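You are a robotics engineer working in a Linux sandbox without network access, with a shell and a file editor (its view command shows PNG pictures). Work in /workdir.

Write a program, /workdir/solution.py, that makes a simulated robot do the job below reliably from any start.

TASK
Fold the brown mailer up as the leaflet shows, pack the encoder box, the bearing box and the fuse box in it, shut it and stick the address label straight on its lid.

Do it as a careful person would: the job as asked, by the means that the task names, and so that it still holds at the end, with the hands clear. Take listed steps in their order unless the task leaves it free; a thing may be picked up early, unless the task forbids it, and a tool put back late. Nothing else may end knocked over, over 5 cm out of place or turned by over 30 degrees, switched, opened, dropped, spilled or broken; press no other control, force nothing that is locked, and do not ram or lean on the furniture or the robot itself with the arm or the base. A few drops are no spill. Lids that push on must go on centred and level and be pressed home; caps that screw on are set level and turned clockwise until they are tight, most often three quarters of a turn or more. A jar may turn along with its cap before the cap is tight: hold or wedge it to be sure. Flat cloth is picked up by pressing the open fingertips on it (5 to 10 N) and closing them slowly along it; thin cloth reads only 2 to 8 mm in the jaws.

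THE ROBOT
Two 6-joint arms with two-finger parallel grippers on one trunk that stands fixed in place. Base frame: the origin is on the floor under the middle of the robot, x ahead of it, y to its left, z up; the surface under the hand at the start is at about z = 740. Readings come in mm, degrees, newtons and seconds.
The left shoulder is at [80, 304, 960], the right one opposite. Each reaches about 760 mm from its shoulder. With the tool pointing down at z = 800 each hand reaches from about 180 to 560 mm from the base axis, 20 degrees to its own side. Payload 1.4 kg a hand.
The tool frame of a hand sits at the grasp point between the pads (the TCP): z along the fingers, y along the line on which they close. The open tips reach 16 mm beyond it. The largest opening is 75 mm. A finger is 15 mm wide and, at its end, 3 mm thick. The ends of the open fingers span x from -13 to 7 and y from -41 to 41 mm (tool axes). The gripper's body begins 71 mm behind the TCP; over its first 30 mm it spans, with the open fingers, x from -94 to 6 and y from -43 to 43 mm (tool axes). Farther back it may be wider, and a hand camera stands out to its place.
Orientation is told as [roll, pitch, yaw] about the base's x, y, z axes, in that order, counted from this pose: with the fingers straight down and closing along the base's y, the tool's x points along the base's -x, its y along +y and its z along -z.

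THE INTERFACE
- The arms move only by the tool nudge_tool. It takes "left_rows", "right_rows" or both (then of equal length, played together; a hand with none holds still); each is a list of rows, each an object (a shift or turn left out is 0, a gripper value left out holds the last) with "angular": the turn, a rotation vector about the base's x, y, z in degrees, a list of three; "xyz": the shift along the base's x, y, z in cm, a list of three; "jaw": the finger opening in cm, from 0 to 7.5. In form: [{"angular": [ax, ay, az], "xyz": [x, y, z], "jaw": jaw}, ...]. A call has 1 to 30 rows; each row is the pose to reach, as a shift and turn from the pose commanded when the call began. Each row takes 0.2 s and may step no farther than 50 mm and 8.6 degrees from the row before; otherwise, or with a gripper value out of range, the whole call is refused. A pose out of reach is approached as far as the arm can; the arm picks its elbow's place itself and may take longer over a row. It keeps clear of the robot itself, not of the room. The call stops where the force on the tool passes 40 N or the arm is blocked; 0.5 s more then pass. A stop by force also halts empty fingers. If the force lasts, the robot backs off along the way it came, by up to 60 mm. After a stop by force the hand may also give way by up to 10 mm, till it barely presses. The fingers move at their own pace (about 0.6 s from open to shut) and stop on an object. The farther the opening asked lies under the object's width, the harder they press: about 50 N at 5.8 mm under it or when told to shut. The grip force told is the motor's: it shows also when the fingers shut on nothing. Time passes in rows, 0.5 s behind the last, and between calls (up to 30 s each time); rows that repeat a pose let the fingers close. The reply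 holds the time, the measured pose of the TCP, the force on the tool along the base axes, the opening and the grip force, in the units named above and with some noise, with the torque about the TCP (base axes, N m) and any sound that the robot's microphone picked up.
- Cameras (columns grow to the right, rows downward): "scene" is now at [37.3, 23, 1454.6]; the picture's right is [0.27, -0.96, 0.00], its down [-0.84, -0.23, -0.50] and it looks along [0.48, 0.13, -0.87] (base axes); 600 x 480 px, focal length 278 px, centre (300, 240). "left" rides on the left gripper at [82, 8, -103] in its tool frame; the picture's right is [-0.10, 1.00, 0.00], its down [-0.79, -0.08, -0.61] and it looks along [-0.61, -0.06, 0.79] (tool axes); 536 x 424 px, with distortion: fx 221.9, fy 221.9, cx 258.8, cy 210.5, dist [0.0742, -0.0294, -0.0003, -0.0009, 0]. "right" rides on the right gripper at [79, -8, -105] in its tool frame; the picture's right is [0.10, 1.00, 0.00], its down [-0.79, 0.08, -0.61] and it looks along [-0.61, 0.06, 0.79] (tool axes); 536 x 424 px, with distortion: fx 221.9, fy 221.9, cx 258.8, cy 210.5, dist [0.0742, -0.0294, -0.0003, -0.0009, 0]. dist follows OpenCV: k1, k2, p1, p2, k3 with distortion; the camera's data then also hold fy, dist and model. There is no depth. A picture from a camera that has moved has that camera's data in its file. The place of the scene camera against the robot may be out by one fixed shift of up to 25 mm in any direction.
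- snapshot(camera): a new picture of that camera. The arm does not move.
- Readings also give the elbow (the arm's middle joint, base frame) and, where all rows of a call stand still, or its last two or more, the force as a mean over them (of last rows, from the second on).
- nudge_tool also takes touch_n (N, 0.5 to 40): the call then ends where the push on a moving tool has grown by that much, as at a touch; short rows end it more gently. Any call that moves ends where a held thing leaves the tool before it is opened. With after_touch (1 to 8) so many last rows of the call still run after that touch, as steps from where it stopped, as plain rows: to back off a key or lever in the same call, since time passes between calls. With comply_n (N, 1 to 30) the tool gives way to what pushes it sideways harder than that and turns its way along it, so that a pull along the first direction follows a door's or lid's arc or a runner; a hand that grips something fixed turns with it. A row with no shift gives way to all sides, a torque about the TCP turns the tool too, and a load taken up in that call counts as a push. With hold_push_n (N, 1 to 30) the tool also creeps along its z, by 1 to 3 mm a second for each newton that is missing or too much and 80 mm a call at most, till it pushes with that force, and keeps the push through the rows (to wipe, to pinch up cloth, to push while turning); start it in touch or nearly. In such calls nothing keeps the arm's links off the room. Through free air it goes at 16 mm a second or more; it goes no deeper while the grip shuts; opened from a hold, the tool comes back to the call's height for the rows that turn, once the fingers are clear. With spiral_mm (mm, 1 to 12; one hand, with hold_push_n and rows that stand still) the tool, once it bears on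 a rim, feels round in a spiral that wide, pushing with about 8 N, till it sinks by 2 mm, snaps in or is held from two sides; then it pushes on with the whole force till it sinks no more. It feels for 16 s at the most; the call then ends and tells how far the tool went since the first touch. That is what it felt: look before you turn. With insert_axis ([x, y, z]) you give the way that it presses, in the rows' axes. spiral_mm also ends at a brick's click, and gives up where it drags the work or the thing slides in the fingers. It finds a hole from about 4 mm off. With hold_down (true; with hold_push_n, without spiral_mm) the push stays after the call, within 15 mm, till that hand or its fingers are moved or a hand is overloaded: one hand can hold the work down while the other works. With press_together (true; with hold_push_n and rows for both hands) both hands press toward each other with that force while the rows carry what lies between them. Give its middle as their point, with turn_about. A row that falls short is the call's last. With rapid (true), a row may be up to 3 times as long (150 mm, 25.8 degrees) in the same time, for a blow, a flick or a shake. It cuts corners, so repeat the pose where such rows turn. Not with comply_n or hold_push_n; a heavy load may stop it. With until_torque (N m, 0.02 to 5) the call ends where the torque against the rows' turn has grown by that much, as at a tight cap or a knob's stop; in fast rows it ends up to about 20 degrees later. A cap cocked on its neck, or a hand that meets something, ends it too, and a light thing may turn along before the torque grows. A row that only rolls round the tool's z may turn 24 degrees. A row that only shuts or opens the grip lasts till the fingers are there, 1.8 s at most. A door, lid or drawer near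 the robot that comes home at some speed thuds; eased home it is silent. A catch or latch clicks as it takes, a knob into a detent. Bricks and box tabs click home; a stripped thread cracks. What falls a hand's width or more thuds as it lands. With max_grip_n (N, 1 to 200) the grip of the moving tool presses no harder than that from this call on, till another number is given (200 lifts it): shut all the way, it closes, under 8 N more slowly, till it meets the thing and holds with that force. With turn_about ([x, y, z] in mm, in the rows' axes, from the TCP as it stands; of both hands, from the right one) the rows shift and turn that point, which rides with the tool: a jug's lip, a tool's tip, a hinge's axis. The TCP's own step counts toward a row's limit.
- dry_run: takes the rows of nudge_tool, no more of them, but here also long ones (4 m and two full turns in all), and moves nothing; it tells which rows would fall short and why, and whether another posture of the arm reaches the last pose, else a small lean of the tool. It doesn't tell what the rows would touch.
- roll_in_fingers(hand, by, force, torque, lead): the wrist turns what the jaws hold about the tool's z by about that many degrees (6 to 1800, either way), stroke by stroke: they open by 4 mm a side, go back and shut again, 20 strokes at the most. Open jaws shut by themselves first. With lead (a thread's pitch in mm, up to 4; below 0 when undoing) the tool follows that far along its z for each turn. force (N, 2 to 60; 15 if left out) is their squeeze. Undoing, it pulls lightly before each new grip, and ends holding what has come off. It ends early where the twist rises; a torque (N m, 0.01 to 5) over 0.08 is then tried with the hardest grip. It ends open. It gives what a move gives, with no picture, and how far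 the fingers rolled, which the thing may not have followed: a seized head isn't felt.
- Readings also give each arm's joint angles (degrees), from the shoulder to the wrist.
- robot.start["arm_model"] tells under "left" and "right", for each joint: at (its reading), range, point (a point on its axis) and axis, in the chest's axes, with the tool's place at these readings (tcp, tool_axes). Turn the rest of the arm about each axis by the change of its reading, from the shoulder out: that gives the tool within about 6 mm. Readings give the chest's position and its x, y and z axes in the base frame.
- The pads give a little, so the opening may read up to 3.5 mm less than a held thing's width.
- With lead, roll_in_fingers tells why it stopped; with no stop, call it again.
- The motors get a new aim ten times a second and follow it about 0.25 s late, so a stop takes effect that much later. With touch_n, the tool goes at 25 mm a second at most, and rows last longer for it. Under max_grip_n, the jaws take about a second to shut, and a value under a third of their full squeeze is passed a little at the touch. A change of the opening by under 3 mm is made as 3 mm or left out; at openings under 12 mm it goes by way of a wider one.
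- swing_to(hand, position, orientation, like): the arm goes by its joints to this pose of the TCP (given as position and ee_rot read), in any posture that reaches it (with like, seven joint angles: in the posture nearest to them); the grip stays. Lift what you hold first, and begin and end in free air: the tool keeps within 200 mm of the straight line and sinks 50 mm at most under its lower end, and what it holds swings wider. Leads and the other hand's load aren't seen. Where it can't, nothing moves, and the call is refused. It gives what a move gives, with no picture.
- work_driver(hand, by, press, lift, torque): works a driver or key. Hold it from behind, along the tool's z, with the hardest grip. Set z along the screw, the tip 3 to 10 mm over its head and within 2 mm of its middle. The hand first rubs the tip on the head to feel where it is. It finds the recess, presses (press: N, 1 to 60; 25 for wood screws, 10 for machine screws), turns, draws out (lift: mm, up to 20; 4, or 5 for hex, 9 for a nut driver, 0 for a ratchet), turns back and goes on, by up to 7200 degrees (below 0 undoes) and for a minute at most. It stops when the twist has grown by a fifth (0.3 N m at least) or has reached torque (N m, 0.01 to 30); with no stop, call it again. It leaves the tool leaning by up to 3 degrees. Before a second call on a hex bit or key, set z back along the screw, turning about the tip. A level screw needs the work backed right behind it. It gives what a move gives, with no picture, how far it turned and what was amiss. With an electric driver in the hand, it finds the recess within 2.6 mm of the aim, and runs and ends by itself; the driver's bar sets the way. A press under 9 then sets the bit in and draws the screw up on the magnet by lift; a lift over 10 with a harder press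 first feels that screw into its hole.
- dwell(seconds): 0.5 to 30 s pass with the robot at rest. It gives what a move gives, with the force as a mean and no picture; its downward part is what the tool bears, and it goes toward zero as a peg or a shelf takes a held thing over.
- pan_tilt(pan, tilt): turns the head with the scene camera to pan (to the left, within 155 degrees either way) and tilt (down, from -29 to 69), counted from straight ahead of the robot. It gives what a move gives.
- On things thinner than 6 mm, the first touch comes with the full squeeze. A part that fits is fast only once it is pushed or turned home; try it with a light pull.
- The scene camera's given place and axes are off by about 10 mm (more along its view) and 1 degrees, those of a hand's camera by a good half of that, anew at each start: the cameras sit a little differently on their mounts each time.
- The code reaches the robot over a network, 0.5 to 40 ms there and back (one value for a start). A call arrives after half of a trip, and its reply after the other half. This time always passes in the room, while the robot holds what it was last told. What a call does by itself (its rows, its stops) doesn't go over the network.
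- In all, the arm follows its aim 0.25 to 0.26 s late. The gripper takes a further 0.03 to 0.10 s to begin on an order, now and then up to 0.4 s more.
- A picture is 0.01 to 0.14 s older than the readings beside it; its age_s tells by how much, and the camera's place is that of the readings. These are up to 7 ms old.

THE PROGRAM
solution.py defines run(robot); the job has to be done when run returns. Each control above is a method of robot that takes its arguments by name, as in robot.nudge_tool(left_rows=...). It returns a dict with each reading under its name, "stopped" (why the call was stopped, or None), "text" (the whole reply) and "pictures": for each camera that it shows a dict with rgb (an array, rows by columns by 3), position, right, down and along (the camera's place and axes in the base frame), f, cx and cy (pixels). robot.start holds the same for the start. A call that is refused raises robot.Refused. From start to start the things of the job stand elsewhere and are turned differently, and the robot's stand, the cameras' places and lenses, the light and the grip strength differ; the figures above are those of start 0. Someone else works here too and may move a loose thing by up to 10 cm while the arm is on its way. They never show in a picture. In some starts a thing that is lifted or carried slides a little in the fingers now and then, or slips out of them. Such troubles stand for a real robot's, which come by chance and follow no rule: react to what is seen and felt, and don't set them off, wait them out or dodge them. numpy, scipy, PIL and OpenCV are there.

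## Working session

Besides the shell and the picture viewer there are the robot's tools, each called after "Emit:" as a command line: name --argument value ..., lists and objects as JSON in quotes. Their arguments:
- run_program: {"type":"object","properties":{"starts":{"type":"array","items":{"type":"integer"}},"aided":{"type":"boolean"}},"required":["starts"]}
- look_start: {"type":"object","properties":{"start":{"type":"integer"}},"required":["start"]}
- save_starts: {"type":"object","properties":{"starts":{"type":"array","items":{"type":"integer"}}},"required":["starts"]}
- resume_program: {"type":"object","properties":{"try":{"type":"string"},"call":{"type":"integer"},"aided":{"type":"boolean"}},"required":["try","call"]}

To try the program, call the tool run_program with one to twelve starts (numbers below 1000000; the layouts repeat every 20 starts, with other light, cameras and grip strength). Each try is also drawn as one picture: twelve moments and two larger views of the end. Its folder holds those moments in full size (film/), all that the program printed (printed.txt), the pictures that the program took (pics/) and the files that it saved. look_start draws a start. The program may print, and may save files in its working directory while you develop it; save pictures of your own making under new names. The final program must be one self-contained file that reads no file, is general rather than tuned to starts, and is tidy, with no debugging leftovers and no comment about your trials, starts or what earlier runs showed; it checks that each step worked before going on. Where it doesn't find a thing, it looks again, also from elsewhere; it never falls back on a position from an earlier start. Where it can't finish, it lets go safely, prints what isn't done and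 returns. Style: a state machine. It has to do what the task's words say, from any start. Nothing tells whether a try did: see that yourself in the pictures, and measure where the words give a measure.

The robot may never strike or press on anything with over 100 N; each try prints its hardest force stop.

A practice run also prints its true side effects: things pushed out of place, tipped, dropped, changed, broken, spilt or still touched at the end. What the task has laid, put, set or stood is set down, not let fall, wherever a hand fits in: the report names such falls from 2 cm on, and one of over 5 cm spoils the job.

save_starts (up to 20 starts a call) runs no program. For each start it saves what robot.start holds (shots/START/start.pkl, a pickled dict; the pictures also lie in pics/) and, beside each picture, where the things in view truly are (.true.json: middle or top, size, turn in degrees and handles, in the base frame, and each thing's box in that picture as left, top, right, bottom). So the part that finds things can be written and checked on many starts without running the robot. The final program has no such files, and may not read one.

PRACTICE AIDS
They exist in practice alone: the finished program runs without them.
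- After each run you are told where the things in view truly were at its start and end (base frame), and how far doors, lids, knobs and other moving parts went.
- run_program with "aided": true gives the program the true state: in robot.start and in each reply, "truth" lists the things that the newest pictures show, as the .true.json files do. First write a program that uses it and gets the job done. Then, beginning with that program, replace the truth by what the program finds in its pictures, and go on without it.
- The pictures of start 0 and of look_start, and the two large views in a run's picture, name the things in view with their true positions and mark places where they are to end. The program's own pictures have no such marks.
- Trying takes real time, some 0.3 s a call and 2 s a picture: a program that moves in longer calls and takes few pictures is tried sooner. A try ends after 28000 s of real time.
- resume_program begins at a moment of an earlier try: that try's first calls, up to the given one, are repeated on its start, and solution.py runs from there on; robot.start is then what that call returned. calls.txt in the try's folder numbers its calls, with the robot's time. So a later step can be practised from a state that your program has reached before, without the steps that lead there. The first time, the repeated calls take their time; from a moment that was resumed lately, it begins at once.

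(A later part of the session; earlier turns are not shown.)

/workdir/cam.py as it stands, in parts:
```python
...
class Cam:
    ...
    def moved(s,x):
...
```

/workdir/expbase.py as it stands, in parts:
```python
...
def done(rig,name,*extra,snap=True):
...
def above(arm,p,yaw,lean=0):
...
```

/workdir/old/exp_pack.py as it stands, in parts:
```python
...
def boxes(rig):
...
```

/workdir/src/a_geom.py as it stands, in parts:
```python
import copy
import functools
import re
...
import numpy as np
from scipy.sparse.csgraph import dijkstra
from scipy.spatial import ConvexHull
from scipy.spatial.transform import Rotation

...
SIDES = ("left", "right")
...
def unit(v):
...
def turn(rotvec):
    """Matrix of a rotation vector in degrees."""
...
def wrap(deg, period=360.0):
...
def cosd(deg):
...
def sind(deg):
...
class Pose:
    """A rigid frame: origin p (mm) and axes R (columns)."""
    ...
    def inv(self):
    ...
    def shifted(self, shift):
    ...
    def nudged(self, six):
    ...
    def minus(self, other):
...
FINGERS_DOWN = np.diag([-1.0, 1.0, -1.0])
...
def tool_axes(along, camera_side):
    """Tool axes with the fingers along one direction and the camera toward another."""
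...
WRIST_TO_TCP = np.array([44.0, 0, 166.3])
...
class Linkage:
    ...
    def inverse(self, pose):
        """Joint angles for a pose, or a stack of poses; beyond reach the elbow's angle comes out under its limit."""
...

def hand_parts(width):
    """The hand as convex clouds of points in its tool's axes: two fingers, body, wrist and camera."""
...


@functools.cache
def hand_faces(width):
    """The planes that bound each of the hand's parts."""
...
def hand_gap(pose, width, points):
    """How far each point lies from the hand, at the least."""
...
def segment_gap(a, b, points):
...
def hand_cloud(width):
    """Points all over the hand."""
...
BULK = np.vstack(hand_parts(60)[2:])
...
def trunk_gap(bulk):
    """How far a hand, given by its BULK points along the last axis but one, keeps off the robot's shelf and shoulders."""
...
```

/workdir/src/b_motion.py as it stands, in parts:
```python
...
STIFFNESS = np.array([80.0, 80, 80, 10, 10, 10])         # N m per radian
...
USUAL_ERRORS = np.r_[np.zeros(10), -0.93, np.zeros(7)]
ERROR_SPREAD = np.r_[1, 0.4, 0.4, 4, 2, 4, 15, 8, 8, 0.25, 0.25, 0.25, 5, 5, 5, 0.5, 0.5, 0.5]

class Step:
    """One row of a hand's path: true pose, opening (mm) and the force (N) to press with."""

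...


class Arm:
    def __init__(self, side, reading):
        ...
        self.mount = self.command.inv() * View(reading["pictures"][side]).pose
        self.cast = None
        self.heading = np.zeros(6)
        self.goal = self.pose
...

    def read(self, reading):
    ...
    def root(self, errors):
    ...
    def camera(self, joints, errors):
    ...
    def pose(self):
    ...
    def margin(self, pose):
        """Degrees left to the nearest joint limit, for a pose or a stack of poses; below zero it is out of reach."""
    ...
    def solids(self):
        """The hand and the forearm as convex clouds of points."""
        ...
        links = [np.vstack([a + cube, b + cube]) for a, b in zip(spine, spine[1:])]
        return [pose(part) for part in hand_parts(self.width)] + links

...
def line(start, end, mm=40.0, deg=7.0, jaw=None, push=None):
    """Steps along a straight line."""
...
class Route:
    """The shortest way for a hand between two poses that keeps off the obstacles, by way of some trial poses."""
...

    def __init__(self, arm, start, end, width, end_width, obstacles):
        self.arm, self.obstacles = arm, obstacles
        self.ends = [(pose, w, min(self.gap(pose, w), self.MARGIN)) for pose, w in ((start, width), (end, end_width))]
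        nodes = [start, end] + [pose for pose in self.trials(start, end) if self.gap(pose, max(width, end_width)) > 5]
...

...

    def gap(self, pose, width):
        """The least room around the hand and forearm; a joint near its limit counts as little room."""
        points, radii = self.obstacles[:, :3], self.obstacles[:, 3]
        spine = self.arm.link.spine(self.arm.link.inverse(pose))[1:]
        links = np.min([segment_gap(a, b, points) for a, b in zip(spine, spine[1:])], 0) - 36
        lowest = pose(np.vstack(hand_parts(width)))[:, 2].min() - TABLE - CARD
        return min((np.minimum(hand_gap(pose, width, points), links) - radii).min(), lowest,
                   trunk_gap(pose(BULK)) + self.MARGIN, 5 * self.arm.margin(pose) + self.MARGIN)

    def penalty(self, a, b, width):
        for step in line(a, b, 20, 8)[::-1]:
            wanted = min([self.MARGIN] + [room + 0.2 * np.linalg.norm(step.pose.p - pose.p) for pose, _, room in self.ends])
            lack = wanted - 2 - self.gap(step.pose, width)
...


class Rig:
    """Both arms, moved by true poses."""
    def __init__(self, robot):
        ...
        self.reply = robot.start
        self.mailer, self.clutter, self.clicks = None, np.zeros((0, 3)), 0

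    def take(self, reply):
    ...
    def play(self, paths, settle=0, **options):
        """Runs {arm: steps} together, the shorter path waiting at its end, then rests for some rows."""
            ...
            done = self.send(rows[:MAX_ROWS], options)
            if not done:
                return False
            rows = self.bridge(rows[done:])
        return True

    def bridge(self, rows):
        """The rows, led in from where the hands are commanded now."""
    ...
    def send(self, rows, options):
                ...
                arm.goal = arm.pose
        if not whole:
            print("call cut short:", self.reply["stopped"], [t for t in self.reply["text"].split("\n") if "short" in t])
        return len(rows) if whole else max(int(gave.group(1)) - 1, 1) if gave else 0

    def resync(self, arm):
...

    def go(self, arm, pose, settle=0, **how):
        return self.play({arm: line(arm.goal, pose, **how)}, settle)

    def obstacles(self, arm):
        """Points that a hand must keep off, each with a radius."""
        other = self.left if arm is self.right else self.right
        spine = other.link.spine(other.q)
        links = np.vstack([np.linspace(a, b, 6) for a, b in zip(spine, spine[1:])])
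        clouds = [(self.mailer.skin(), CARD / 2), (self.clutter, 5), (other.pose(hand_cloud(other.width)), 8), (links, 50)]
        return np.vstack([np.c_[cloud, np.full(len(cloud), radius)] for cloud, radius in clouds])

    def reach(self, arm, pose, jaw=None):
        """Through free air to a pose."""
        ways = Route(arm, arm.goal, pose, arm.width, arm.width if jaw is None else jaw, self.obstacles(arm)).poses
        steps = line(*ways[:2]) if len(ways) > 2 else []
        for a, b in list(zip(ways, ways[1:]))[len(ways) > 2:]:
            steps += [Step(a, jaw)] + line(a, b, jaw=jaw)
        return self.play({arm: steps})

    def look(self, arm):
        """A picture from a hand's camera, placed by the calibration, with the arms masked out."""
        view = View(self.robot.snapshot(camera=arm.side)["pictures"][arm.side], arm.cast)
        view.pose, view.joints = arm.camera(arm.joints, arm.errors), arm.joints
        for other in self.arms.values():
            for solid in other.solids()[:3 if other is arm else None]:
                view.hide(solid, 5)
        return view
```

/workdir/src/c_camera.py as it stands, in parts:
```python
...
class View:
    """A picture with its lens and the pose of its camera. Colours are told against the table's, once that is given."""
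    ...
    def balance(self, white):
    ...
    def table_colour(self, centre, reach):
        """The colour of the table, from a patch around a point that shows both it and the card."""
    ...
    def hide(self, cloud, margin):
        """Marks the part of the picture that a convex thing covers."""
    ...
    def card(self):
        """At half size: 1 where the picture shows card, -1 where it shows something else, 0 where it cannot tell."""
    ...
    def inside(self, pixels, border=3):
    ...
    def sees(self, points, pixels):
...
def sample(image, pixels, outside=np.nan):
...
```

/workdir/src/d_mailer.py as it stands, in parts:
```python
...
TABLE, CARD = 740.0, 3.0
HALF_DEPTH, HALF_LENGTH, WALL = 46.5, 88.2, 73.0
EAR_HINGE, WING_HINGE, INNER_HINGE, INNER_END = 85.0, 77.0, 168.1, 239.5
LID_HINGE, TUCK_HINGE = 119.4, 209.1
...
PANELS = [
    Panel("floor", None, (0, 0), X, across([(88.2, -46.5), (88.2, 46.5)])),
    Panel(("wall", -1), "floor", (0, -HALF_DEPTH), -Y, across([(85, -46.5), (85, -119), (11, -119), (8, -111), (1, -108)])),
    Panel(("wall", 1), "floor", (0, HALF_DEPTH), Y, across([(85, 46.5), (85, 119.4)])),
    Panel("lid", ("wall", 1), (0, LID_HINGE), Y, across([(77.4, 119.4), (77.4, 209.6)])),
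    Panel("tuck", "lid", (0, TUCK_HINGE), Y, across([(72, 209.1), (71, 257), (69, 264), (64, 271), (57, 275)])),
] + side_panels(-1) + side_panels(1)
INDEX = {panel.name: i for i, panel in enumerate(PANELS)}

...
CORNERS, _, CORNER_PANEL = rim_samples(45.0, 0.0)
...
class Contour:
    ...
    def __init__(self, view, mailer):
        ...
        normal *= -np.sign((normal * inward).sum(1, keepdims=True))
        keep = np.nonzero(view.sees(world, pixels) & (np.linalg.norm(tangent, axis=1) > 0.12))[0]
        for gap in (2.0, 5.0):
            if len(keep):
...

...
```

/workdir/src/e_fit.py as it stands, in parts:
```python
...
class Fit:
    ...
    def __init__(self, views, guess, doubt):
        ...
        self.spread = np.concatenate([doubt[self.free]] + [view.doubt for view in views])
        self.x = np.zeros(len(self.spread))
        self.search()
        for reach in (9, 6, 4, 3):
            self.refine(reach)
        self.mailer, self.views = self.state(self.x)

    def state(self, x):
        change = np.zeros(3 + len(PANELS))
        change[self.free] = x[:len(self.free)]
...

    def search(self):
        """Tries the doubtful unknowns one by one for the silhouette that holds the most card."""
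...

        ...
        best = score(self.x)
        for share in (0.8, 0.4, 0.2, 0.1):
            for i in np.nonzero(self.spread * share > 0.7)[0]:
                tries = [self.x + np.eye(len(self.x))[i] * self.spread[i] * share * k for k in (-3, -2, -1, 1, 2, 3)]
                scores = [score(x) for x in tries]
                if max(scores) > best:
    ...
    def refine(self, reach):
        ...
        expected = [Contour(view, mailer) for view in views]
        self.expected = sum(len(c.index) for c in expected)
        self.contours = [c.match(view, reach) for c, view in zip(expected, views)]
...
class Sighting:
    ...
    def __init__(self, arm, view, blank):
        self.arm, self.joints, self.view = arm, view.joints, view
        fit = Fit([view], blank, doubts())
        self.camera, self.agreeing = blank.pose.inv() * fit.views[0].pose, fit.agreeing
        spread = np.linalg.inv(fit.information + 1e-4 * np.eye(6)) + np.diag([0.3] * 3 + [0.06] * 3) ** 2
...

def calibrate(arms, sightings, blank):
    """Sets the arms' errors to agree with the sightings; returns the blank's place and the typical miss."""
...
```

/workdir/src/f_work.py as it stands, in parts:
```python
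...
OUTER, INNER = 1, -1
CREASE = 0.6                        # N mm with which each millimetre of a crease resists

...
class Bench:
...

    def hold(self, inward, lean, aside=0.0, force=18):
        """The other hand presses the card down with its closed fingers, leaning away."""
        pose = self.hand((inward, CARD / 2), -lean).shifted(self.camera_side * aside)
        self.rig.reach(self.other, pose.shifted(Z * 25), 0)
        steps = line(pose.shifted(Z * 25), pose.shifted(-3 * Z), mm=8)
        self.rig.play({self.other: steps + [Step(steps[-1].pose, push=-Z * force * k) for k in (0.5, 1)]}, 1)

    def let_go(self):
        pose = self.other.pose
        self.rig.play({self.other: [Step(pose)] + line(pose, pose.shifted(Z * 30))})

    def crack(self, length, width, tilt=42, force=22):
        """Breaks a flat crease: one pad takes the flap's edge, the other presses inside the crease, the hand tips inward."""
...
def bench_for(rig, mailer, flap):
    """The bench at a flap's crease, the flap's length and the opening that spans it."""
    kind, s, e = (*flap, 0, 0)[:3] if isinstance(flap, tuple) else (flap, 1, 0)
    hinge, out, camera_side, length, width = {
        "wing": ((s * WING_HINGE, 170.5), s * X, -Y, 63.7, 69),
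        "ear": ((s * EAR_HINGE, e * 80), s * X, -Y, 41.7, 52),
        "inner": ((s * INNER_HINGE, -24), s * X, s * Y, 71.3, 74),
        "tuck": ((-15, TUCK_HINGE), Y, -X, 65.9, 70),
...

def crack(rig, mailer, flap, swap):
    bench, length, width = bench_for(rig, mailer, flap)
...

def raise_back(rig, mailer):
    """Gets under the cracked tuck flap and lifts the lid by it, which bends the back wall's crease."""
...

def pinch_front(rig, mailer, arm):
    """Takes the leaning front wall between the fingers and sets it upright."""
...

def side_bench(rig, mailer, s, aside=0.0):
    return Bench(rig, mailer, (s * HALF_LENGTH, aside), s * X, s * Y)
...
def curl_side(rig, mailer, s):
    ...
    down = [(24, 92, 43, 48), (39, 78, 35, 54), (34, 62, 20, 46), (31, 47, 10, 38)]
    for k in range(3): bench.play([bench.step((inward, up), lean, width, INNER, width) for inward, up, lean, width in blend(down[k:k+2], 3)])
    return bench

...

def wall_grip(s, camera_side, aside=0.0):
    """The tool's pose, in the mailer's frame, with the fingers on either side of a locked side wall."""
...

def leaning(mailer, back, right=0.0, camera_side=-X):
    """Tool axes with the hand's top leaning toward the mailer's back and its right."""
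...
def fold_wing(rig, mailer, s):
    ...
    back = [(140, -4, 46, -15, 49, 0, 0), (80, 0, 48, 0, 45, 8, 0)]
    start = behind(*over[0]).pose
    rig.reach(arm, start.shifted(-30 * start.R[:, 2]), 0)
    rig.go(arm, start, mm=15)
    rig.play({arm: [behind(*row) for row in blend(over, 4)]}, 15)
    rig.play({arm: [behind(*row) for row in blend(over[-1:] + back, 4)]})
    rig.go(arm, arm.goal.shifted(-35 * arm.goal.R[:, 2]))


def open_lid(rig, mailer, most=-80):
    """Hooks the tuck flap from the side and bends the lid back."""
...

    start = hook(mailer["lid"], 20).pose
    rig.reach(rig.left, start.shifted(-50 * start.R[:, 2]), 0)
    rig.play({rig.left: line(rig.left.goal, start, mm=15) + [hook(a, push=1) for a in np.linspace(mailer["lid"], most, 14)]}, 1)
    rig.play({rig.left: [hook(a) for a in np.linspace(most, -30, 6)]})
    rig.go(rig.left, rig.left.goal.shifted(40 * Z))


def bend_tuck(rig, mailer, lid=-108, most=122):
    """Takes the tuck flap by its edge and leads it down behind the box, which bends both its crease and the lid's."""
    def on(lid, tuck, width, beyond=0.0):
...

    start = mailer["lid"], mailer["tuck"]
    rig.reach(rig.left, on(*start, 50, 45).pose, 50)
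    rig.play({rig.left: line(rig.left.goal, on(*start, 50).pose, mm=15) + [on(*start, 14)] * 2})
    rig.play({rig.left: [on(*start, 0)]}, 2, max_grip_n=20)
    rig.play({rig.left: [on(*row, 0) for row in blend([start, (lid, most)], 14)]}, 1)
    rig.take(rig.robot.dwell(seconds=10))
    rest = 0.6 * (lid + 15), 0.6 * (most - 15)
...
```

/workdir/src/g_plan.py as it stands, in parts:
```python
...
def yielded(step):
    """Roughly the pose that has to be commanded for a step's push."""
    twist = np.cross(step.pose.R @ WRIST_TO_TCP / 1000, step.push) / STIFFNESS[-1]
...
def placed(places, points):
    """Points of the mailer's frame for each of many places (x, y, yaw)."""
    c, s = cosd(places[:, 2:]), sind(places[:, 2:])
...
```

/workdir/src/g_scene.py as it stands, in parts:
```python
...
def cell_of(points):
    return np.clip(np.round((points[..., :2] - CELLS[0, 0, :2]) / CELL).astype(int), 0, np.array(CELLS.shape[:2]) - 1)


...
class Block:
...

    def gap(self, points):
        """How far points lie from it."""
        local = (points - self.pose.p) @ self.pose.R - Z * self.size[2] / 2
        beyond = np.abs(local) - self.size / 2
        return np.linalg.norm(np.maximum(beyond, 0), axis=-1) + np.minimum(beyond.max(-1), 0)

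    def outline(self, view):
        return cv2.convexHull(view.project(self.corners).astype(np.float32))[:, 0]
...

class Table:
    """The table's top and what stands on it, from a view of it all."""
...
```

```bash
cd /workdir; cp -r src old/src_147; python3 - <<'E'
s=open('src/b_motion.py').read()
s=s.replace('''class Step:''','''class Trouble(Exception):
    """Something went wrong that looking again and trying anew may mend."""


class Step:''',1)
s=s.replace("        self.cast = None\n","        self.white = np.ones(3)\n        self.load = np.zeros((0, 3))        # points on what the hand carries, in its tool's axes\n")
s=s.replace('''    def __init__(self, arm, start, end, width, end_width, obstacles):
        self.arm, self.obstacles = arm, obstacles
''','''    def __init__(self, arm, start, end, width, end_width, obstacles, table):
        self.arm, self.obstacles, self.table = arm, obstacles, table
''')
a=s.index('    def gap(self, pose, width):'); b=s.index('    def penalty')
s=s[:a]+'''    def gap(self, pose, width):
        """The least room around the hand, its load and the forearm; a joint near its limit counts as little room."""
        points, radii = self.obstacles[:, :3], self.obstacles[:, 3]
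        spine = self.arm.link.spine(self.arm.link.inverse(pose))[1:]
        gaps = [segment_gap(a, b, points) - 36 for a, b in zip(spine, spine[1:])] + [hand_gap(pose, width, points)]
        hand = pose(np.vstack(hand_parts(width) + [self.arm.load]))
        if len(self.arm.load):
            gaps.append(cdist(pose(self.arm.load), points).min(0))
        return min((np.min(gaps, 0) - radii).min(), hand[:, 2].min() - TABLE - CARD, self.table.clearance(hand).min(),
                   trunk_gap(pose(BULK)) + self.MARGIN, 5 * self.arm.margin(pose) + self.MARGIN)

'''+s[b:]
s=s.replace('''        self.mailer, self.clutter, self.clicks = None, np.zeros((0, 3)), 0
''','''        self.mailer, self.table, self.clicks = None, None, 0
        self.white, self.head = np.ones(3), None        # the scene camera's colour of the table, and its true pose
''')
s=s.replace('''            if not done:
                return False
            rows = self.bridge(rows[done:])
        return True
''','''            if not done:
                raise Trouble(f"a move was cut short ({self.reply['stopped'] or 'out of reach'})")
            rows = self.bridge(rows[done:])
''')
s=s.replace('''        if not whole:
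            print("call cut short:", self.reply["stopped"], [t for t in self.reply["text"].split("\\n") if "short" in t])
''','')
a=s.index('    def go(self')
s=s[:a]+'''    def go(self, arm, pose, settle=0, **how):
        self.play({arm: line(arm.goal, pose, **how)}, settle)

    def wait(self, seconds):
        self.take(self.robot.dwell(seconds=seconds))

    def expect(self, arm, least, most):
        """Checks by their opening that the fingers hold what they should."""
        if not least <= arm.width <= most:
            raise Trouble(f"the {arm.side} hand holds {arm.width:.0f} mm instead of {least:.0f} to {most:.0f}")

    def other(self, arm):
        return self.left if arm is self.right else self.right

    def obstacles(self, arm):
        """Points that a hand must keep off, each with a radius."""
        other = self.other(arm)
        spine = other.link.spine(other.q)
        links = np.vstack([np.linspace(a, b, 6) for a, b in zip(spine, spine[1:])])
        clouds = [(self.mailer.skin(), CARD / 2), (other.pose(hand_cloud(other.width)), 8), (links, 50)]
        return np.vstack([np.c_[cloud, np.full(len(cloud), radius)] for cloud, radius in clouds])

    def reach(self, arm, pose, jaw=None, settle=0):
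        """Through free air to a pose."""
        width = arm.width if jaw is None else jaw
        ways = Route(arm, arm.goal, pose, arm.width, width, self.obstacles(arm), self.table).poses
        steps = line(*ways[:2]) if len(ways) > 2 else []
        for a, b in list(zip(ways, ways[1:]))[len(ways) > 2:]:
            steps += [Step(a, jaw)] + line(a, b, jaw=jaw)
        self.play({arm: steps}, settle)

    def look(self, arm):
        """A picture from a hand's camera, placed by the calibration, with the arms masked out."""
        view = View(self.robot.snapshot(camera=arm.side)["pictures"][arm.side], arm.white)
        view.pose, view.joints = arm.camera(arm.joints, arm.errors), arm.joints
        for solid in arm.solids()[:3] + self.other(arm).solids():
            view.hide(solid, 5)
        return view

    def overview(self):
        """A picture from the scene camera, with the arms masked out."""
        view = View(self.robot.snapshot(camera="scene")["pictures"]["scene"], self.white)
        view.pose = self.head or view.pose
        for solid in self.left.solids() + self.right.solids():
            view.hide(solid, 3 if self.head else 10)
        return view
'''
open('src/b_motion.py','w').write(s)

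s=open('src/a_geom.py').read()
s=s.replace("from scipy.sparse.csgraph","from scipy.sparse import coo_matrix\nfrom scipy.sparse.csgraph").replace("from scipy.spatial.transform","from scipy.spatial.distance import cdist\nfrom scipy.spatial.transform")
s=s.replace("def hand_parts(width):","@functools.cache\ndef hand_parts(width):")
open('src/a_geom.py','w').write(s)

s=open('src/e_fit.py').read()
s=s.replace('''        self.mailer, self.views = self.state(self.x)

''','''        self.mailer, self.views = self.state(self.x)
        self.merit = self.score(self.x)

''',1)
a=s.index('    def search(self)'); b=s.index('        for share in')
s=s[:a]+'''    def score(self, x):
        """How much card the silhouettes hold, less a charge for straying from the guess."""
        mailer, views = self.state(x)
        held = sum(vote[mailer.silhouette(view)].sum() for vote, view in zip(self.votes, views))
        return held - 5 * ((x / self.spread) ** 2).sum()

    def search(self):
        """Tries the doubtful unknowns one by one for the best score."""
        best = self.score(self.x)
'''+s[b:]
s=s.replace("scores = [score(x) for x in tries]","scores = [self.score(x) for x in tries]")
s=s.replace("        self.x = np.zeros(len(self.spread))\n","        self.x, self.votes = np.zeros(len(self.spread)), [view.card() for view in views]\n")
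s=s.replace("self.expected = sum(len(c.index) for c in expected)","self.expected = sum(len(c.index) for c in expected) + 1")
a=s.index('def calibrate')
s=s[:a]+'''def calibrate(arms, sightings):
    """Sets the arms' errors to agree with the sightings; returns the blank as the last of them shows it."""
    blanks = list(dict.fromkeys(s.blank for s in sightings))
    spread = np.r_[np.tile(ERROR_SPREAD, len(arms)), np.tile([30, 30, 10], len(blanks))]
    cut = len(arms) * len(USUAL_ERRORS)
    errors = lambda x: dict(zip(arms, x[:cut].reshape(len(arms), -1) + USUAL_ERRORS))
    laid = lambda x: {blank: Mailer(blank.place + change) for blank, change in zip(blanks, x[cut:].reshape(-1, 3))}

    def misses(x):
        each, where = errors(x), laid(x)
        return np.concatenate([s.misses(each[s.arm], where[s.blank]) for s in sightings])

    x = np.zeros(len(spread))
    for scale in (50, 10, 3, 2):
        value, J = slopes(misses, x)
        x = x + robust_step(value, J, x, spread, scale)[0]
    for arm in arms:
        arm.errors = errors(x)[arm]
        arm.goal = arm.pose
    for sighting, miss in zip(sightings, misses(x).reshape(len(sightings), -1)):
        sighting.miss = np.sqrt(np.mean(miss[:6] ** 2))
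    return laid(x)[sightings[-1].blank]
'''
s=s.replace("self.arm, self.joints, self.view = arm, view.joints, view","self.arm, self.joints, self.view, self.blank = arm, view.joints, view, blank")
s=s.replace("self.camera, self.agreeing = blank.pose.inv() * fit.views[0].pose, fit.agreeing","self.camera = blank.pose.inv() * fit.views[0].pose\n        self.sound = fit.agreeing > max(70, 0.6 * fit.expected)")
open('src/e_fit.py','w').write(s)

s=open('src/d_mailer.py').read()
s=s.replace('''        keep = np.nonzero(view.sees(world, pixels) & (np.linalg.norm(tangent, axis=1) > 0.12))[0]
''','''        free = sample(view.open, pixels, 0) == 1
        keep = np.nonzero(view.sees(world, pixels) & free & (np.linalg.norm(tangent, axis=1) > 0.12))[0]
''')
s=s.replace('''INDEX = {panel''','''FRONT, BACK = ("wall", -1), ("wall", 1)
INDEX = {panel''')
open('src/d_mailer.py','w').write(s)

s=open('src/g_scene.py').read()
a=s.index('class Table')
s=s[:a]+'''def signed_distance(mask):
    """For each cell, how far it lies outside the masked ones."""
    far = lambda cells: cv2.distanceTransform(cells.astype(np.uint8), cv2.DIST_L2, 5)
    return (np.where(mask, 0.5 - far(mask), far(~mask) - 0.5) * CELL).clip(-999, 999)


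class Table:
    """The table's top and what stands on it, from a view of it all."""

    TALLEST = 300.0

    def __init__(self, view, blank, label, boxes):
        known = cv2.resize(blank.silhouette(view).astype(np.uint8), view.light.shape[::-1])
        for block in [label, feeder_under(label), *boxes.values()]:
            cv2.fillConvexPoly(known, np.round(block.outline(view)).astype(np.int32), 1)
        known = np.maximum(cv2.dilate(known, np.ones((13, 13))), view.open < 1)
        tint = cv2.GaussianBlur(view.tint, (0, 0), 1)
        bare = top_view(view, (np.abs(tint) < 0.21) & (view.shade > 0.3) & (view.open == 1), TABLE) > 0.5
        labels = cv2.connectedComponents(cv2.morphologyEx(bare.astype(np.uint8), cv2.MORPH_OPEN, np.ones((4, 4))))[1]
        sizes = np.bincount(labels.ravel()) * (np.arange(labels.max() + 1) > 0)
        corners = cv2.boxPoints(cv2.minAreaRect(np.argwhere(sizes[labels] > 0.12 * sizes.max())[:, ::-1].astype(np.float32)))
        top = cv2.fillConvexPoly(np.zeros(bare.shape, np.uint8), np.round(corners).astype(np.int32), 1)
        self.inside = -signed_distance(top > 0)
        strange = (self.inside > 25) & ~bare & (top_view(view, known, TABLE) < 0.5)
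        self.clutter = signed_distance(cv2.morphologyEx(strange.astype(np.uint8), cv2.MORPH_OPEN, np.ones((4, 4))) > 0)
        self.update(label, boxes)

    def update(self, label, boxes):
        """Notes where the label and the loose boxes are."""
        self.label, self.boxes = label, boxes
        self.layers = [(self.clutter, TABLE + self.TALLEST)]
        for blocks in ([label, feeder_under(label)], list(boxes.values())):
            if blocks:
                gaps = [block.gap(CELLS + Z * (block.level + block.top) / 2, flat=True) for block in blocks]
                self.layers.append((np.min(gaps, 0), max(block.top for block in blocks)))

    def support(self, points):
        """How far points lie inside the table's edge."""
        return self.inside[cell_of(points)]

    def clearance(self, points):
        """How far points keep off all that stands on the table, the mailer aside."""
        cells = cell_of(points)
        return np.min([np.maximum(gaps[cells], points[..., 2] - top) for gaps, top in self.layers], 0)
'''
s=s.replace("gaps = [block.gap(CELLS + Z * (block.level + block.top) / 2, flat=True) for block in blocks]","gaps = [block.gap(CELLS) for block in blocks]")
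a=s.index('    def gap(self, points):'); b=s.index('    def outline')
s=s[:a]+'''    def gap(self, points):
        """How far points lie from it, seen from above."""
        beyond = np.abs((points - self.pose.p) @ self.pose.R[:, :2]) - self.size[:2] / 2
        return np.linalg.norm(np.maximum(beyond, 0), axis=-1) + np.minimum(beyond.max(-1), 0)

'''+s[b:]
s=s.replace('''    return np.clip(np.round((points[..., :2] - CELLS[0, 0, :2]) / CELL).astype(int), 0, np.array(CELLS.shape[:2]) - 1)
''','''    return tuple(np.clip(((points[..., i] - CELLS[0, 0, i]) / CELL + 0.5).astype(int), 0, CELLS.shape[i] - 1) for i in (0, 1))
''')
open('src/g_scene.py','w').write(s)
E
sed -i 's/np.vstack(hand_parts(width) + \[self.arm.load\])/np.vstack(hand_parts(round(width)) + [self.arm.load])/; s/for part in hand_parts(self.width)/for part in hand_parts(round(self.width))/; s/hand_cloud(other.width)/hand_cloud(round(other.width))/' src/b_motion.py; git status 2>/dev/null | head -1
```

```text
(no output)
```

```bash
cd /workdir; python3 - <<'E'
s=open('src/f_work.py').read()
def cut(s,a,b): 
    i=s.index(a); j=s.index(b,i) if b else len(s); return s[:i],s[j:]
h,t=cut(s,'def crack(rig, mailer, flap, swap)','def raise_back')
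s=h+'''def crack(rig, mailer, flap):
    bench, length, width = bench_for(rig, mailer, flap)
    bench.arm = rig.left
    bench.crack(length, width, 27 if "inner" in flap else 42)


'''+t
s=s.replace('''        "wing": ((s * WING_HINGE, 170.5), s * X, -Y, 63.7, 69),
        "ear": ((s * EAR_HINGE, e * 80), s * X, -Y, 41.7, 52),
''','').replace("kind, s, e = (*flap, 0, 0)[:3] if isinstance(flap, tuple) else (flap, 1, 0)","kind, s = flap if isinstance(flap, tuple) else (flap, 1)")
h,t=cut(s,'    def hold(self','    def crack(self')
s=h+'''    def hold(self, inward, lean, aside=0.0, force=18):
        """The other hand presses the card down with its closed fingers, leaning away."""
        pose = self.hand((inward, CARD / 2), -lean).shifted(self.camera_side * aside)
        press(self.rig, self.other, pose(TIP), pose.R, force)

    def let_go(self):
        let_go(self.rig, self.other)

'''+t
h,t=cut(s,'def pinch_front','def side_bench')
s=h+t
h,t=cut(s,'def wall_grip','def leaning')
s=h+'''def wall_grip(s, camera_side):
    """The tool's pose, in the mailer's frame, with the fingers on either side of a locked side wall."""
    R = tool_axes(-Z, camera_side * Y)
    return Pose([s * (HALF_LENGTH - 0.5), 0, 45] - R @ TIP, R)


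def take_wall(rig, arm, pose, push=0.0):
    rig.reach(arm, pose.shifted(45 * Z), 40)
    rig.play({arm: line(arm.goal, pose, mm=14) + [Step(pose, 20), Step(pose, 14)]})
    rig.play({arm: [Step(pose, 0)]}, 2, max_grip_n=25)
    rig.expect(arm, 0.5, 14)
    if push:
        rig.play({arm: [Step(arm.pose, push=-Z * push)]}, 1)


def leave_wall(rig, arm):
    pose = arm.pose
    rig.play({arm: [Step(pose)] + [Step(pose, 34)] * 2 + line(pose, pose.shifted(45 * Z), mm=18)}, max_grip_n=200)


@contextlib.contextmanager
def holding_for_side(rig, mailer, s):
    """The right hand holds the mailer while the left works on a side: by its floor at first, later by the finished side."""
    if s < 0:
        side_bench(rig, mailer, s).hold(158, 25, aside=33)
        yield
        let_go(rig, rig.right)
    else:
        take_wall(rig, rig.right, mailer.pose * wall_grip(-s, 1), 8)
        yield
        leave_wall(rig, rig.right)


def prepare_side(rig, mailer, s):
    """Turns a side's ears in and cracks the crease of its inner wall, as far as that is still to do."""
    with holding_for_side(rig, mailer, s):
        for e in (-1, 1):
            if mailer["ear", s, e] < EAR_TURNED:
                fold_ear(rig, mailer, s, e)
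        if mailer["inner", s] < CRACKED:
            crack(rig, mailer, ("inner", s))


def roll_side(rig, mailer, s):
    with holding_for_side(rig, mailer, s):
        bench = curl_side(rig, mailer, s)
        seat_tab(bench)
        bench.play([bench.step((-1.5, up), 0, 30, jaw=30) for up in (19, 30, 50, 70, 100)], 0)


'''+t
s=s.replace('CREASE = 0.6 ','CRACKED, EAR_TURNED = 7, 38         # the least angles at which a cracked flap and a folded ear rest\nCREASE = 0.6 ')
s=s.replace('''    for k in range(3): bench.play([bench.step((inward, up), lean, width, INNER, width) for inward, up, lean, width in blend(down[k:k+2], 3)])
''','''    for keys in zip(down, down[1:]):
        bench.play([bench.step((inward, up), lean, width, INNER, width) for inward, up, lean, width in blend(keys, 3)])
''')
s=s.replace('''    start = behind(*over[0]).pose
    rig.reach(arm, start.shifted(-30 * start.R[:, 2]), 0)
    rig.go(arm, start, mm=15)
    rig.play({arm: [behind(*row) for row in blend(over, 4)]}, 15)
    rig.play({arm: [behind(*row) for row in blend(over[-1:] + back, 4)]})
    rig.go(arm, arm.goal.shifted(-35 * arm.goal.R[:, 2]))
''','''    start = behind(*over[0]).pose
    take_wall(rig, rig.other(arm), mailer.pose * front_grip(-s), 2)
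    rig.reach(arm, start.shifted(-30 * start.R[:, 2]), 0)
    rig.go(arm, start, mm=15)
    rig.play({arm: [behind(*row) for row in blend(over, 4)]}, 6)
    rig.play({arm: [behind(*row) for row in blend(over[-1:] + back, 4)]})
    rig.go(arm, arm.goal.shifted(-35 * arm.goal.R[:, 2]))
    leave_wall(rig, rig.other(arm))
''')
s=s.replace('''    start = hook(mailer["lid"], 20).pose
''','''    start = hook(mailer["lid"], 20).pose
    take_wall(rig, rig.right, mailer.pose * front_grip(1), 2)
''').replace('''    rig.go(rig.left, rig.left.goal.shifted(40 * Z))


def bend_tuck''','''    rig.go(rig.left, rig.left.goal.shifted(40 * Z))
    leave_wall(rig, rig.right)


def bend_tuck''')
s=s.replace('''    start = mailer["lid"], mailer["tuck"]
''','''    start = mailer["lid"], mailer["tuck"]
    take_wall(rig, rig.right, mailer.pose * front_grip(1), 2)
''').replace("rig.take(rig.robot.dwell(seconds=10))","rig.wait(10)")
s+='''    leave_wall(rig, rig.right)


def ease_wing(rig, mailer, s, to=88):
    """Pushes a wing that stands too far in back out; from that side it hardly springs."""
    def on(angle, gap=0.0, push=0.0):
        frame = mailer.bent({("wing", s): angle}).frame(("wing", s))
        return touch(frame, (s * (WING_HINGE + 48), LID_HINGE + 50), leaning(mailer, -10, 15 * s), 1, gap, push)

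    arm, angle = rig.left, mailer["wing", s]
    rig.reach(arm, on(angle, 15).pose.shifted(40 * Z), 0)
    rig.go(arm, on(angle, 15).pose, mm=15)
    rig.play({arm: [on(angle, 5)] + [on(a, push=0.6) for a in np.linspace(angle, to, 4)]}, 2)
    rig.play({arm: [on(angle, 8)] + line(on(angle, 8).pose, on(angle, 8).pose.shifted(40 * Z))})


def shut(rig, mailer):
    """Closes the lid with the fingers astride it and the tuck flap, which they keep bent till it is behind the front wall."""
    bench = Bench(rig, mailer, (0, HALF_DEPTH), Y, -X, 28)
    ridge = lambda lid: np.array([0, WALL]) + (TUCK_HINGE - LID_HINGE) * ray(90 + lid)
    on_lid = lambda lid: ridge(lid) - 36 * ray(90 + lid) + CARD / 2 * ray(lid)

    def astride(lid, tuck, push=0.0, alone=1, gap=0.0):
        on_tuck = ridge(lid) + 40 * ray(90 + lid + tuck) + (CARD / 2 + gap) * ray(lid + tuck)
        span = on_tuck - on_lid(lid)
        lean = min(np.degrees(np.arctan2(span[1], span[0])), np.interp(lid, (-60, -10), (20, 36)))
        width = min(np.linalg.norm(span) + 25 * alone, 70)
        return bench.step(on_tuck, lean, width, INNER, width, push * ray(180 + lid + tuck * alone))

    def atop(lid, push, lean, width):
        return bench.step(on_lid(lid), lean, width, OUTER, width, push * ray(180 + lid))

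    start = mailer["lid"], mailer["tuck"], 0, 1
    rig.reach(bench.arm, astride(*start, 20).pose, astride(*start).jaw)
    bench.play([astride(*start, 20), astride(*start, 10)])
    over = [start, (-35, 74, 1.5, 1), (-20, 90, 2.5, 1), (-12, 108, 3, 1), (-8, 120, 3.5, 1), (-4, 124, 0.3, 0),
            (15, 124, 0, 0), (36, 124, 0, 0), (48, 124, 0.3, 0), (60, 122, 0.5, 0)]
    for keys in zip(over, over[1:]):
        bench.play([astride(*row) for row in blend(keys, 4)])
    home = [(60, 0.5, -26, 42), (63, 2, -20, 50), (67, 2.5, -10, 62), (74, 2.5, 0, 74), (84, 3, 0, 74), (90, 4, 0, 74)]
    for keys in zip(home, home[1:]):
        bench.play([atop(*row) for row in blend(keys, 3)])
    bench.play([atop(90, 8, 0, 74)], 2)
    bench.rise(60)


# ------------------------------------------------- the boxes and the label

STACK = np.array([0.0, 3, 0])                   # where the boxes go in the mailer
LID_TOP, LABEL_AT = WALL - 1, (20.0, -2.0)


def box_grip(lean, height):
    """The tool's pose, in a box's frame, across its width with the hand's top leaning toward the camera's side."""
    R = tool_axes([sind(lean), 0, -cosd(lean)], -X)
    return Pose(Z * height - R @ TIP, R)


def take_box(rig, box, pose):
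    arm, width = rig.left, box.size[1]
    rig.reach(arm, pose.shifted(45 * Z), width + 20)
    rig.go(arm, pose, settle=1, mm=15)
    rig.play({arm: [Step(pose, width + 6)] * 2})
    rig.play({arm: [Step(pose, 0)]}, 3, max_grip_n=15)
    rig.expect(arm, width - 6, width + 3)
    arm.load = pose.inv()(box.pose(np.mgrid[-1:1:5j, -1:1:3j, 0:2:2j].reshape(3, -1).T * box.size / 2))
    rig.go(arm, pose.shifted(45 * Z), mm=20)


def leave_box(rig, pose, width, room, height):
    """Lowers the box that the left hand holds to a pose, opens by so much room and rises."""
    arm = rig.left
    rig.expect(arm, width - 6, width + 3)
    rig.play({arm: line(arm.goal, pose.shifted(Z * 20), mm=15) + line(pose.shifted(Z * 20), pose, mm=5)}, 2)
    arm.load = np.zeros((0, 3))
    rig.play({arm: [Step(pose, width + room)] * 2 + line(pose, pose.shifted(Z * height), mm=12)}, max_grip_n=200)


def pack(rig, mailer, grip, width, level):
    """Takes the held box over the left wall and sets it on the stack; at the floor the walls keep the hand a little short."""
    pose = mailer.pose * Pose(STACK + Z * (level - 1 if level else 8)) * grip
    above = mailer.pose * Pose(STACK + Z * 100) * grip
    beside = above.shifted(mailer.pose.R @ [-190, -20, 5])
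    rig.reach(rig.left, beside)
    rig.go(rig.left, above, mm=30, settle=1)
    leave_box(rig, pose, width, 5, above.p[2] - pose.p[2])
    rig.go(rig.left, beside)


def label_grip(tilt, camera_side):
    """The tool's pose, in the label's frame, with the fingers on either face of its free end."""
    R = tool_axes([0, sind(tilt), -cosd(tilt)], camera_side * X)
    return Pose([0, -21, 1] - R @ TIP, R)


def take_label(rig, label, camera_side):
    arm, pose = rig.right, label.pose * label_grip(40, camera_side)
    rig.reach(arm, pose.shifted(-40 * pose.R[:, 2]), 36)
    rig.go(arm, pose, mm=10, settle=1)
    rig.play({arm: [Step(pose, width) for width in (20, 10, 0)]}, 3)
    rig.go(arm, pose.shifted(label.pose.R @ [0, -20, 60]), mm=8, settle=1)


def lay_label(rig, mailer, camera_side):
    """Sets the label's far end on the lid and lays it down; the left hand holds it there while the right one slips off."""
    R = mailer.pose.R @ label_grip(48, camera_side).R

    def at(v, up, width=0.0):
        tips = [LABEL_AT[0], LABEL_AT[1] + v + cosd(48) * width / 2, LID_TOP + up + sind(48) * width / 2]
        return Step(Pose(mailer.pose(tips) - R @ TIP, R), width)

    arm = rig.right
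    rig.reach(arm, at(-4, 65).pose, settle=1)
    for angle in (45, 40, 34, 26, 16, 6):
        rig.go(arm, at(36 - 57 * cosd(angle), 57 * sind(angle)).pose, settle=1, mm=4)
    press(rig, rig.left, mailer.pose([LABEL_AT[0], LABEL_AT[1] + 17, LID_TOP]), leaning(mailer, 18, -25), 5)
    rig.play({arm: [at(-21, 6, width) for width in (5, 10, 14)]}, 2)
    rig.go(arm, at(-66, 6, 14).pose, mm=4)
    rig.go(arm, arm.goal.shifted(Z * 40))
    let_go(rig, rig.left)


def smooth_label(rig, mailer, middle=LABEL_AT):
    """Presses the label on, spot by spot."""
    R = leaning(mailer, 0, -25)
    spots = [(0, 0), (0, -24), (-17, -26), (17, -26), (17, 0), (-17, 0), (-17, 26), (0, 26), (17, 26)]
    poses = [Pose(mailer.pose([*np.add(middle, spot), LID_TOP + 3]) - R @ TIP, R) for spot in spots]
    rig.reach(rig.left, poses[0].shifted(30 * Z), 0)
    for pose in poses:
        steps = [Step(pose.shifted(Z * up), push=-Z * push) for up, push in ((12, 0), (12, 0), (3, 0), (-2, 3), (-2, 6), (-2, 6), (3, 0), (12, 0))]
        rig.play({rig.left: steps})
    rig.go(rig.left, poses[-1].shifted(40 * Z))
'''
open('src/f_work.py','w').write(s)
s=open('src/a_geom.py').read()
s=s.replace("import copy\n","import collections\nimport contextlib\nimport copy\n")
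open('src/a_geom.py','w').write(s)
E
git mv 2>/dev/null; rm src/g_plan.py; cat > src/h_plan.py <<'E'

# ------------------------------------------------------ where to look from

SIGHT = unit([-0.3, 0, 0.95])       # in tool axes, the middle of what a hand's camera sees beyond the fingers
TILTS = np.mgrid[-40:41:8, -40:41:8, -30:31:30].reshape(3, -1).T
HAND = np.vstack(hand_parts(60))


def vantage(rig, arm, target, axes, distance):
    """The free pose nearest to the given tool axes and distance from which a hand's camera sees a point."""
    tries = [(tilt, far) for tilt in TILTS for far in (-30, 0, 40, 80, 130, 190)]
    tilts, fars = map(np.array, zip(*tries))
    R = Rotation.from_rotvec(tilts, degrees=True).as_matrix() @ axes
    places = target - R @ SIGHT * (distance + fars[:, None]) - R @ arm.mount.p
    cloud = lambda points: places[:, None] + np.einsum("nij,kj->nki", R, points)
    lack = (np.maximum(5 - arm.margin(Pose(places, R)), 0) + np.maximum(15 - trunk_gap(cloud(BULK)), 0)
            + np.maximum(35 - rig.table.clearance(cloud(HAND)).min(1), 0) + np.maximum(TABLE + 75 - places[:, 2], 0))
    cost = 50 * lack + np.linalg.norm(tilts * [1, 1, 0.5], axis=1) + np.abs(fars) / 4
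    obstacles, best = rig.obstacles(arm), np.argsort(cost)[:150]
    for i in best:
        if (hand_gap(Pose(places[i], R[i]), 75, obstacles[:, :3]) - obstacles[:, 3]).min() > 35:
            return Pose(places[i], R[i])
    return Pose(places[best[0]], R[best[0]])


def facing(heading, tilt):
    """Tool axes with which a hand's camera looks out along a heading, the fingers tilted that way."""
    way = np.array([cosd(heading), sind(heading), 0])
    return tool_axes(way * sind(tilt) - Z * cosd(tilt), -way)


def parked(arm):
    return Pose([255, -520 * arm.link.sign, 950], facing(35 * arm.link.sign, 0))


# ------------------------------------------------ where to put the mailer

GRID_STEP = np.array([15, 15, 10])
PLACES = np.mgrid[215:591:15, -210:271:15, -180:180:10].astype(float)
PLACES_SHAPE, PLACES = PLACES.shape[1:], PLACES.reshape(3, -1).T
HOPELESS, REGRIP = 8000.0, 300.0        # costs are reckoned in millimetres of way


def yielded(step):
    """Roughly the pose that has to be commanded for a step's push."""
    twist = np.cross(step.pose.R @ WRIST_TO_TCP / 1000, step.push) / STIFFNESS[-1]
    return step.pose.nudged(np.r_[2 * step.push + np.cross(twist, step.pose.R @ WRIST_TO_TCP), np.degrees(twist)])


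def thinned(poses, mm, deg):
    kept = []
    for pose in poses:
        if not any(np.linalg.norm(pose.p - k.p) < mm and np.trace(pose.R.T @ k.R) > 1 + 2 * cosd(deg) for k in kept):
            kept.append(pose)
    return kept


class Sketch:
    """Stands in for the rig and only notes the steps that some work takes."""

    class Hand:
        def __init__(self, side):
            self.side, self.steps, self.width = side, [], 0.0

    def __init__(self, work, mailer):
        self.left, self.right = self.Hand("left"), self.Hand("right")
        self.first, self.clicks = None, 0
        work(self, mailer)

    go, other = Rig.go, Rig.other

    def reach(self, arm, pose, jaw=None, settle=0):
        self.first = self.first or (arm.side, pose, jaw)
        self.play({arm: [Step(pose, jaw)]})

    def play(self, paths, settle=0, **options):
        for arm, steps in paths.items():
            for step in steps:
                arm.width = arm.width if step.jaw is None else step.jaw
                arm.steps.append(step)
            arm.pose = arm.goal = steps[-1].pose

    def wait(self, seconds):
        pass

    def expect(self, arm, least, most):
        pass


def placed(places, points):
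    """Points of the mailer's frame for each of many places (x, y, yaw)."""
    c, s = cosd(places[:, 2:]), sind(places[:, 2:])
    x, y, z = np.asarray(points, float).T
    return np.stack([places[:, :1] + c * x - s * y, places[:, 1:2] + s * x + c * y, z + 0 * c], -1)


def at_origin(mailer):
    return Mailer((0, 0, 0), mailer.angles)


def shortfall(value, wanted):
    """Nought where a value is as wanted, one where it is zero, and more below that."""
    return np.maximum(1 - value / wanted, 0) ** 2


def reach_left(arm, poses, places):
    """For each place of the mailer, the degrees that the arm has to spare over some poses in its frame."""
    spare = np.full(len(places), 30.0)
    turns = Rotation.from_euler("z", places[:, 2:], degrees=True).as_matrix()
    for pose in poses:
        live = np.nonzero(spare > 0)[0]
        margin = arm.margin(Pose(placed(places[live], [pose.p])[:, 0], turns[live] @ pose.R))
        spare[live] = np.minimum(spare[live], np.where(trunk_gap(placed(places[live], pose(BULK))) > 0, margin, -1))
    return spare


def shape_cost(table, mailer, places):
    """How badly the mailer suits each place: by coming near other things, the robot or the table's edge."""
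    outline = at_origin(mailer).locate(CORNERS, CORNER_PANEL)
    points = placed(places, outline)
    shelf = np.minimum(np.maximum(points[..., 0] - 150, TABLE + 50 - points[..., 2]), points[..., 0] - 50)
    room = np.minimum(table.clearance(points), shelf).min(1)
    support = table.support(placed(places, [outline.mean(0), np.zeros(3)])).min(1)
    return 1500 * (shortfall(room, 30) + shortfall(support - 30, 45))


def work_cost(rig, work, mailer, places):
    """How badly each place suits some work: for the arms' reach, the hands' room and the table's support."""
    sketch, cost = Sketch(work, at_origin(mailer)), np.zeros(len(places))
    for arm, steps in ((rig.left, sketch.left.steps), (rig.right, sketch.right.steps)):
        if steps:
            spare = reach_left(arm, thinned([yielded(step) for step in steps] + [step.pose for step in steps], 14, 6), places)
            cost += np.where(spare > 0, 1500 * shortfall(spare, 7), HOPELESS)
            live = places[cost < HOPELESS]
            cloud = np.vstack([pose(HAND) for pose in thinned([step.pose for step in steps], 30, 15)])
            room = rig.table.clearance(placed(live, cloud)).min(1)
            pressed = [step.pose(TIP) for step in steps if step.push[2] < -2 and step.pose(TIP)[2] < TABLE + 10] + [np.zeros(3)]
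            support = rig.table.support(placed(live, pressed[::3] + pressed[-1:])).min(1)
            cost[cost < HOPELESS] += 1500 * (shortfall(room, 20) + shortfall(support, 25))
    return cost


# ---------------------------------------------------- getting it there

class Drag:
    """Slides the flat blank under the closed fingers of both hands."""

    SPOTS = np.mgrid[-230:231:20, -110:271:20, 0:1].reshape(3, -1).T.astype(float)
    FORCE = 6.0

    def __init__(self, rig):
        self.rig = rig

    def works(self, places):
        return np.ones(len(places), bool)

    def spots(self, mailer):
        """Points well inside the panels that lie flat, and clear of those that don't."""
        flat = np.nonzero(mailer.axes[:, 2, 2] > cosd(4))[0]
        depth = cv2.distanceTransform(np.isin(PANEL_MAP, flat).astype(np.uint8), cv2.DIST_L2, 5) / 2
        spots = self.SPOTS[depth[tuple(((self.SPOTS[:, 1::-1] + 300) * 2).astype(int).T)] > 15]
        standing = at_origin(mailer).skin()
        standing = standing[standing[:, 2] > TABLE + 40]
        return spots[cdist(spots[:, :2], standing[:, :2]).min(1, initial=999) > 70] + Z * (TABLE + CARD)

    def choose(self, mailer, places):
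        """For each hand the spot and the tool's axes that suit a way best, or None."""
        spots, merits, axes = self.spots(mailer), [], []
        tracks = placed(places, spots)
        for arm in self.rig.arms.values():
            leans = [turn(X * 10 * arm.link.sign) @ turn(-Y * back) @ FINGERS_DOWN for back in (0, 10, 22, 34)]
            merit = []
            for R in leans:
                tools = tracks - R @ TIP
                spare = [self.rig.table.support(tracks) / 3 - 4, trunk_gap(tools[..., None, :] + BULK @ R.T) / 3,
                         self.rig.table.clearance(tools[..., None, :] + HAND @ R.T).min(-1) / 3 - 2]
                spare += [arm.margin(Pose(tools + Z * up, np.broadcast_to(R, (*tools.shape, 3)))) - 2 for up in (-15, 60)]
                merit.append(np.min(spare, (0, 1)).clip(None, 10) + 0.5 * R[0, 2])
            merits.append(np.max(merit, 0))
            axes.append(np.array(leans)[np.argmax(merit, 0)])
        apart = (tracks[:, :, None, 1] - tracks[:, None, :, 1]).min(0)
        merit = np.minimum(np.minimum(merits[0][:, None], merits[1]), (apart - 120) / 8) + np.minimum(apart, 280) / 1000
        pair = np.unravel_index(merit.argmax(), merit.shape)
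        if merit[pair] > 1:
            return {arm: (spots[i], each[i]) for arm, i, each in zip(self.rig.arms.values(), pair, axes)}

    def slide(self, mailer, places):
        """Goes as much of the way as one setting of the fingers allows; returns the place reached."""
        places = places[:1 + np.nonzero(np.abs(places[:, 2] - places[0, 2]) <= 62)[0].max()]
        while not (grips := self.choose(mailer, places)):
            if len(places) <= 2:
                raise Trouble("the fingers find no place to slide the blank by")
            places = places[:max(2, len(places) * 3 // 4)]
        rig, down = self.rig, -Z * self.FORCE
        tracks = {arm: [Pose(tip - R @ TIP - 2 * Z, R) for tip in placed(places, [spot])[:, 0]] for arm, (spot, R) in grips.items()}
        for arm, track in tracks.items():
            rig.reach(arm, track[0].shifted(35 * Z), 0)
        rig.play({arm: line(arm.goal, track[0].shifted(12 * Z)) + line(track[0].shifted(12 * Z), track[0], mm=6)
                  + [Step(track[0], push=down)] for arm, track in tracks.items()}, 1)
        rig.play({arm: [Step(b, push=down + (b.p - a.p) / (np.linalg.norm(b.p - a.p) + 1) * self.FORCE / 2)
                        for a, b in zip(track, track[1:])] for arm, track in tracks.items()}, 1)
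        rig.play({arm: [Step(arm.pose, push=down)] * 2 + [Step(arm.pose)] + line(arm.pose, arm.pose.shifted(Z * 60))
                  for arm in tracks})
        return places[-1]


class WallGrip:
    """Slides the mailer by an upright wall."""

    def __init__(self, rig, arm, pose):
        self.rig, self.arm, self.pose = rig, arm, pose

    def works(self, places):
        pose = self.pose.shifted(Z * (TABLE + CARD))
        good = reach_left(self.arm, [pose.shifted(-10 * Z), pose.shifted(50 * Z)], places) > 6
        good[good] = self.rig.table.clearance(placed(places[good], pose(HAND))).min(1) > 15
        return good

    def take(self, mailer):
        take_wall(self.rig, self.arm, mailer.pose * self.pose)

    def leave(self, mailer):
        leave_wall(self.rig, self.arm)

    def slide(self, mailer, places):
        self.take(mailer)
        self.rig.play({self.arm: [Step(Mailer(place).pose * self.pose, push=-2 * Z) for place in places[1:]]}, 1)
        self.rig.expect(self.arm, 0.3, 14)
        self.leave(Mailer(places[-1], mailer.angles))
        return places[-1]


class FrontPinch(WallGrip):
    """Slides the mailer by its leaning front wall, which stands upright meanwhile."""

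    def __init__(self, rig, arm, camera_side):
        self.rig, self.arm, self.camera_side = rig, arm, camera_side
        self.pose = self.bench(Mailer((0, 0, 0))).hand(ray(90) * 33, 0).shifted(-Z * (TABLE + CARD))

    def bench(self, mailer):
        bench = Bench(self.rig, mailer, (-30, -HALF_DEPTH), -Y, self.camera_side * X)
        bench.arm = self.arm
        return bench

    def take(self, mailer):
        bench, angle = self.bench(mailer), mailer[FRONT]
        at = lambda angle, lean, width: bench.step(ray(angle) * 38, lean, jaw=width)
        bench.enter(at(angle, 10, 60), drop=60, jaw=60)
        bench.play([at(*row) for row in blend([(angle, 10, 60), (80, 10, 8), (80, 10, 0)], 4)], 2)
        bench.play([Step(at(a, 90 - a, 0).pose.shifted(-5 * Z), push=-3 * Z) for a in (83, 87, 90)])

    def leave(self, mailer):
        bench = self.bench(mailer)
        bench.play([bench.step(ray(a) * 33, 0, jaw=width) for a, width in blend([(90, 0), (80, 25), (50, 70)], 3)])
        bench.rise(70)


def grips_for(rig, mailer):
    """The ways in which the hands can move the mailer in its present shape."""
    locked = [s for s in (-1, 1) if mailer["inner", s] > 70 and mailer["outer", s] > 70]
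    both = [(arm, s) for arm in rig.arms.values() for s in (-1, 1)]
    if mailer["lid"] > 70:
        return []
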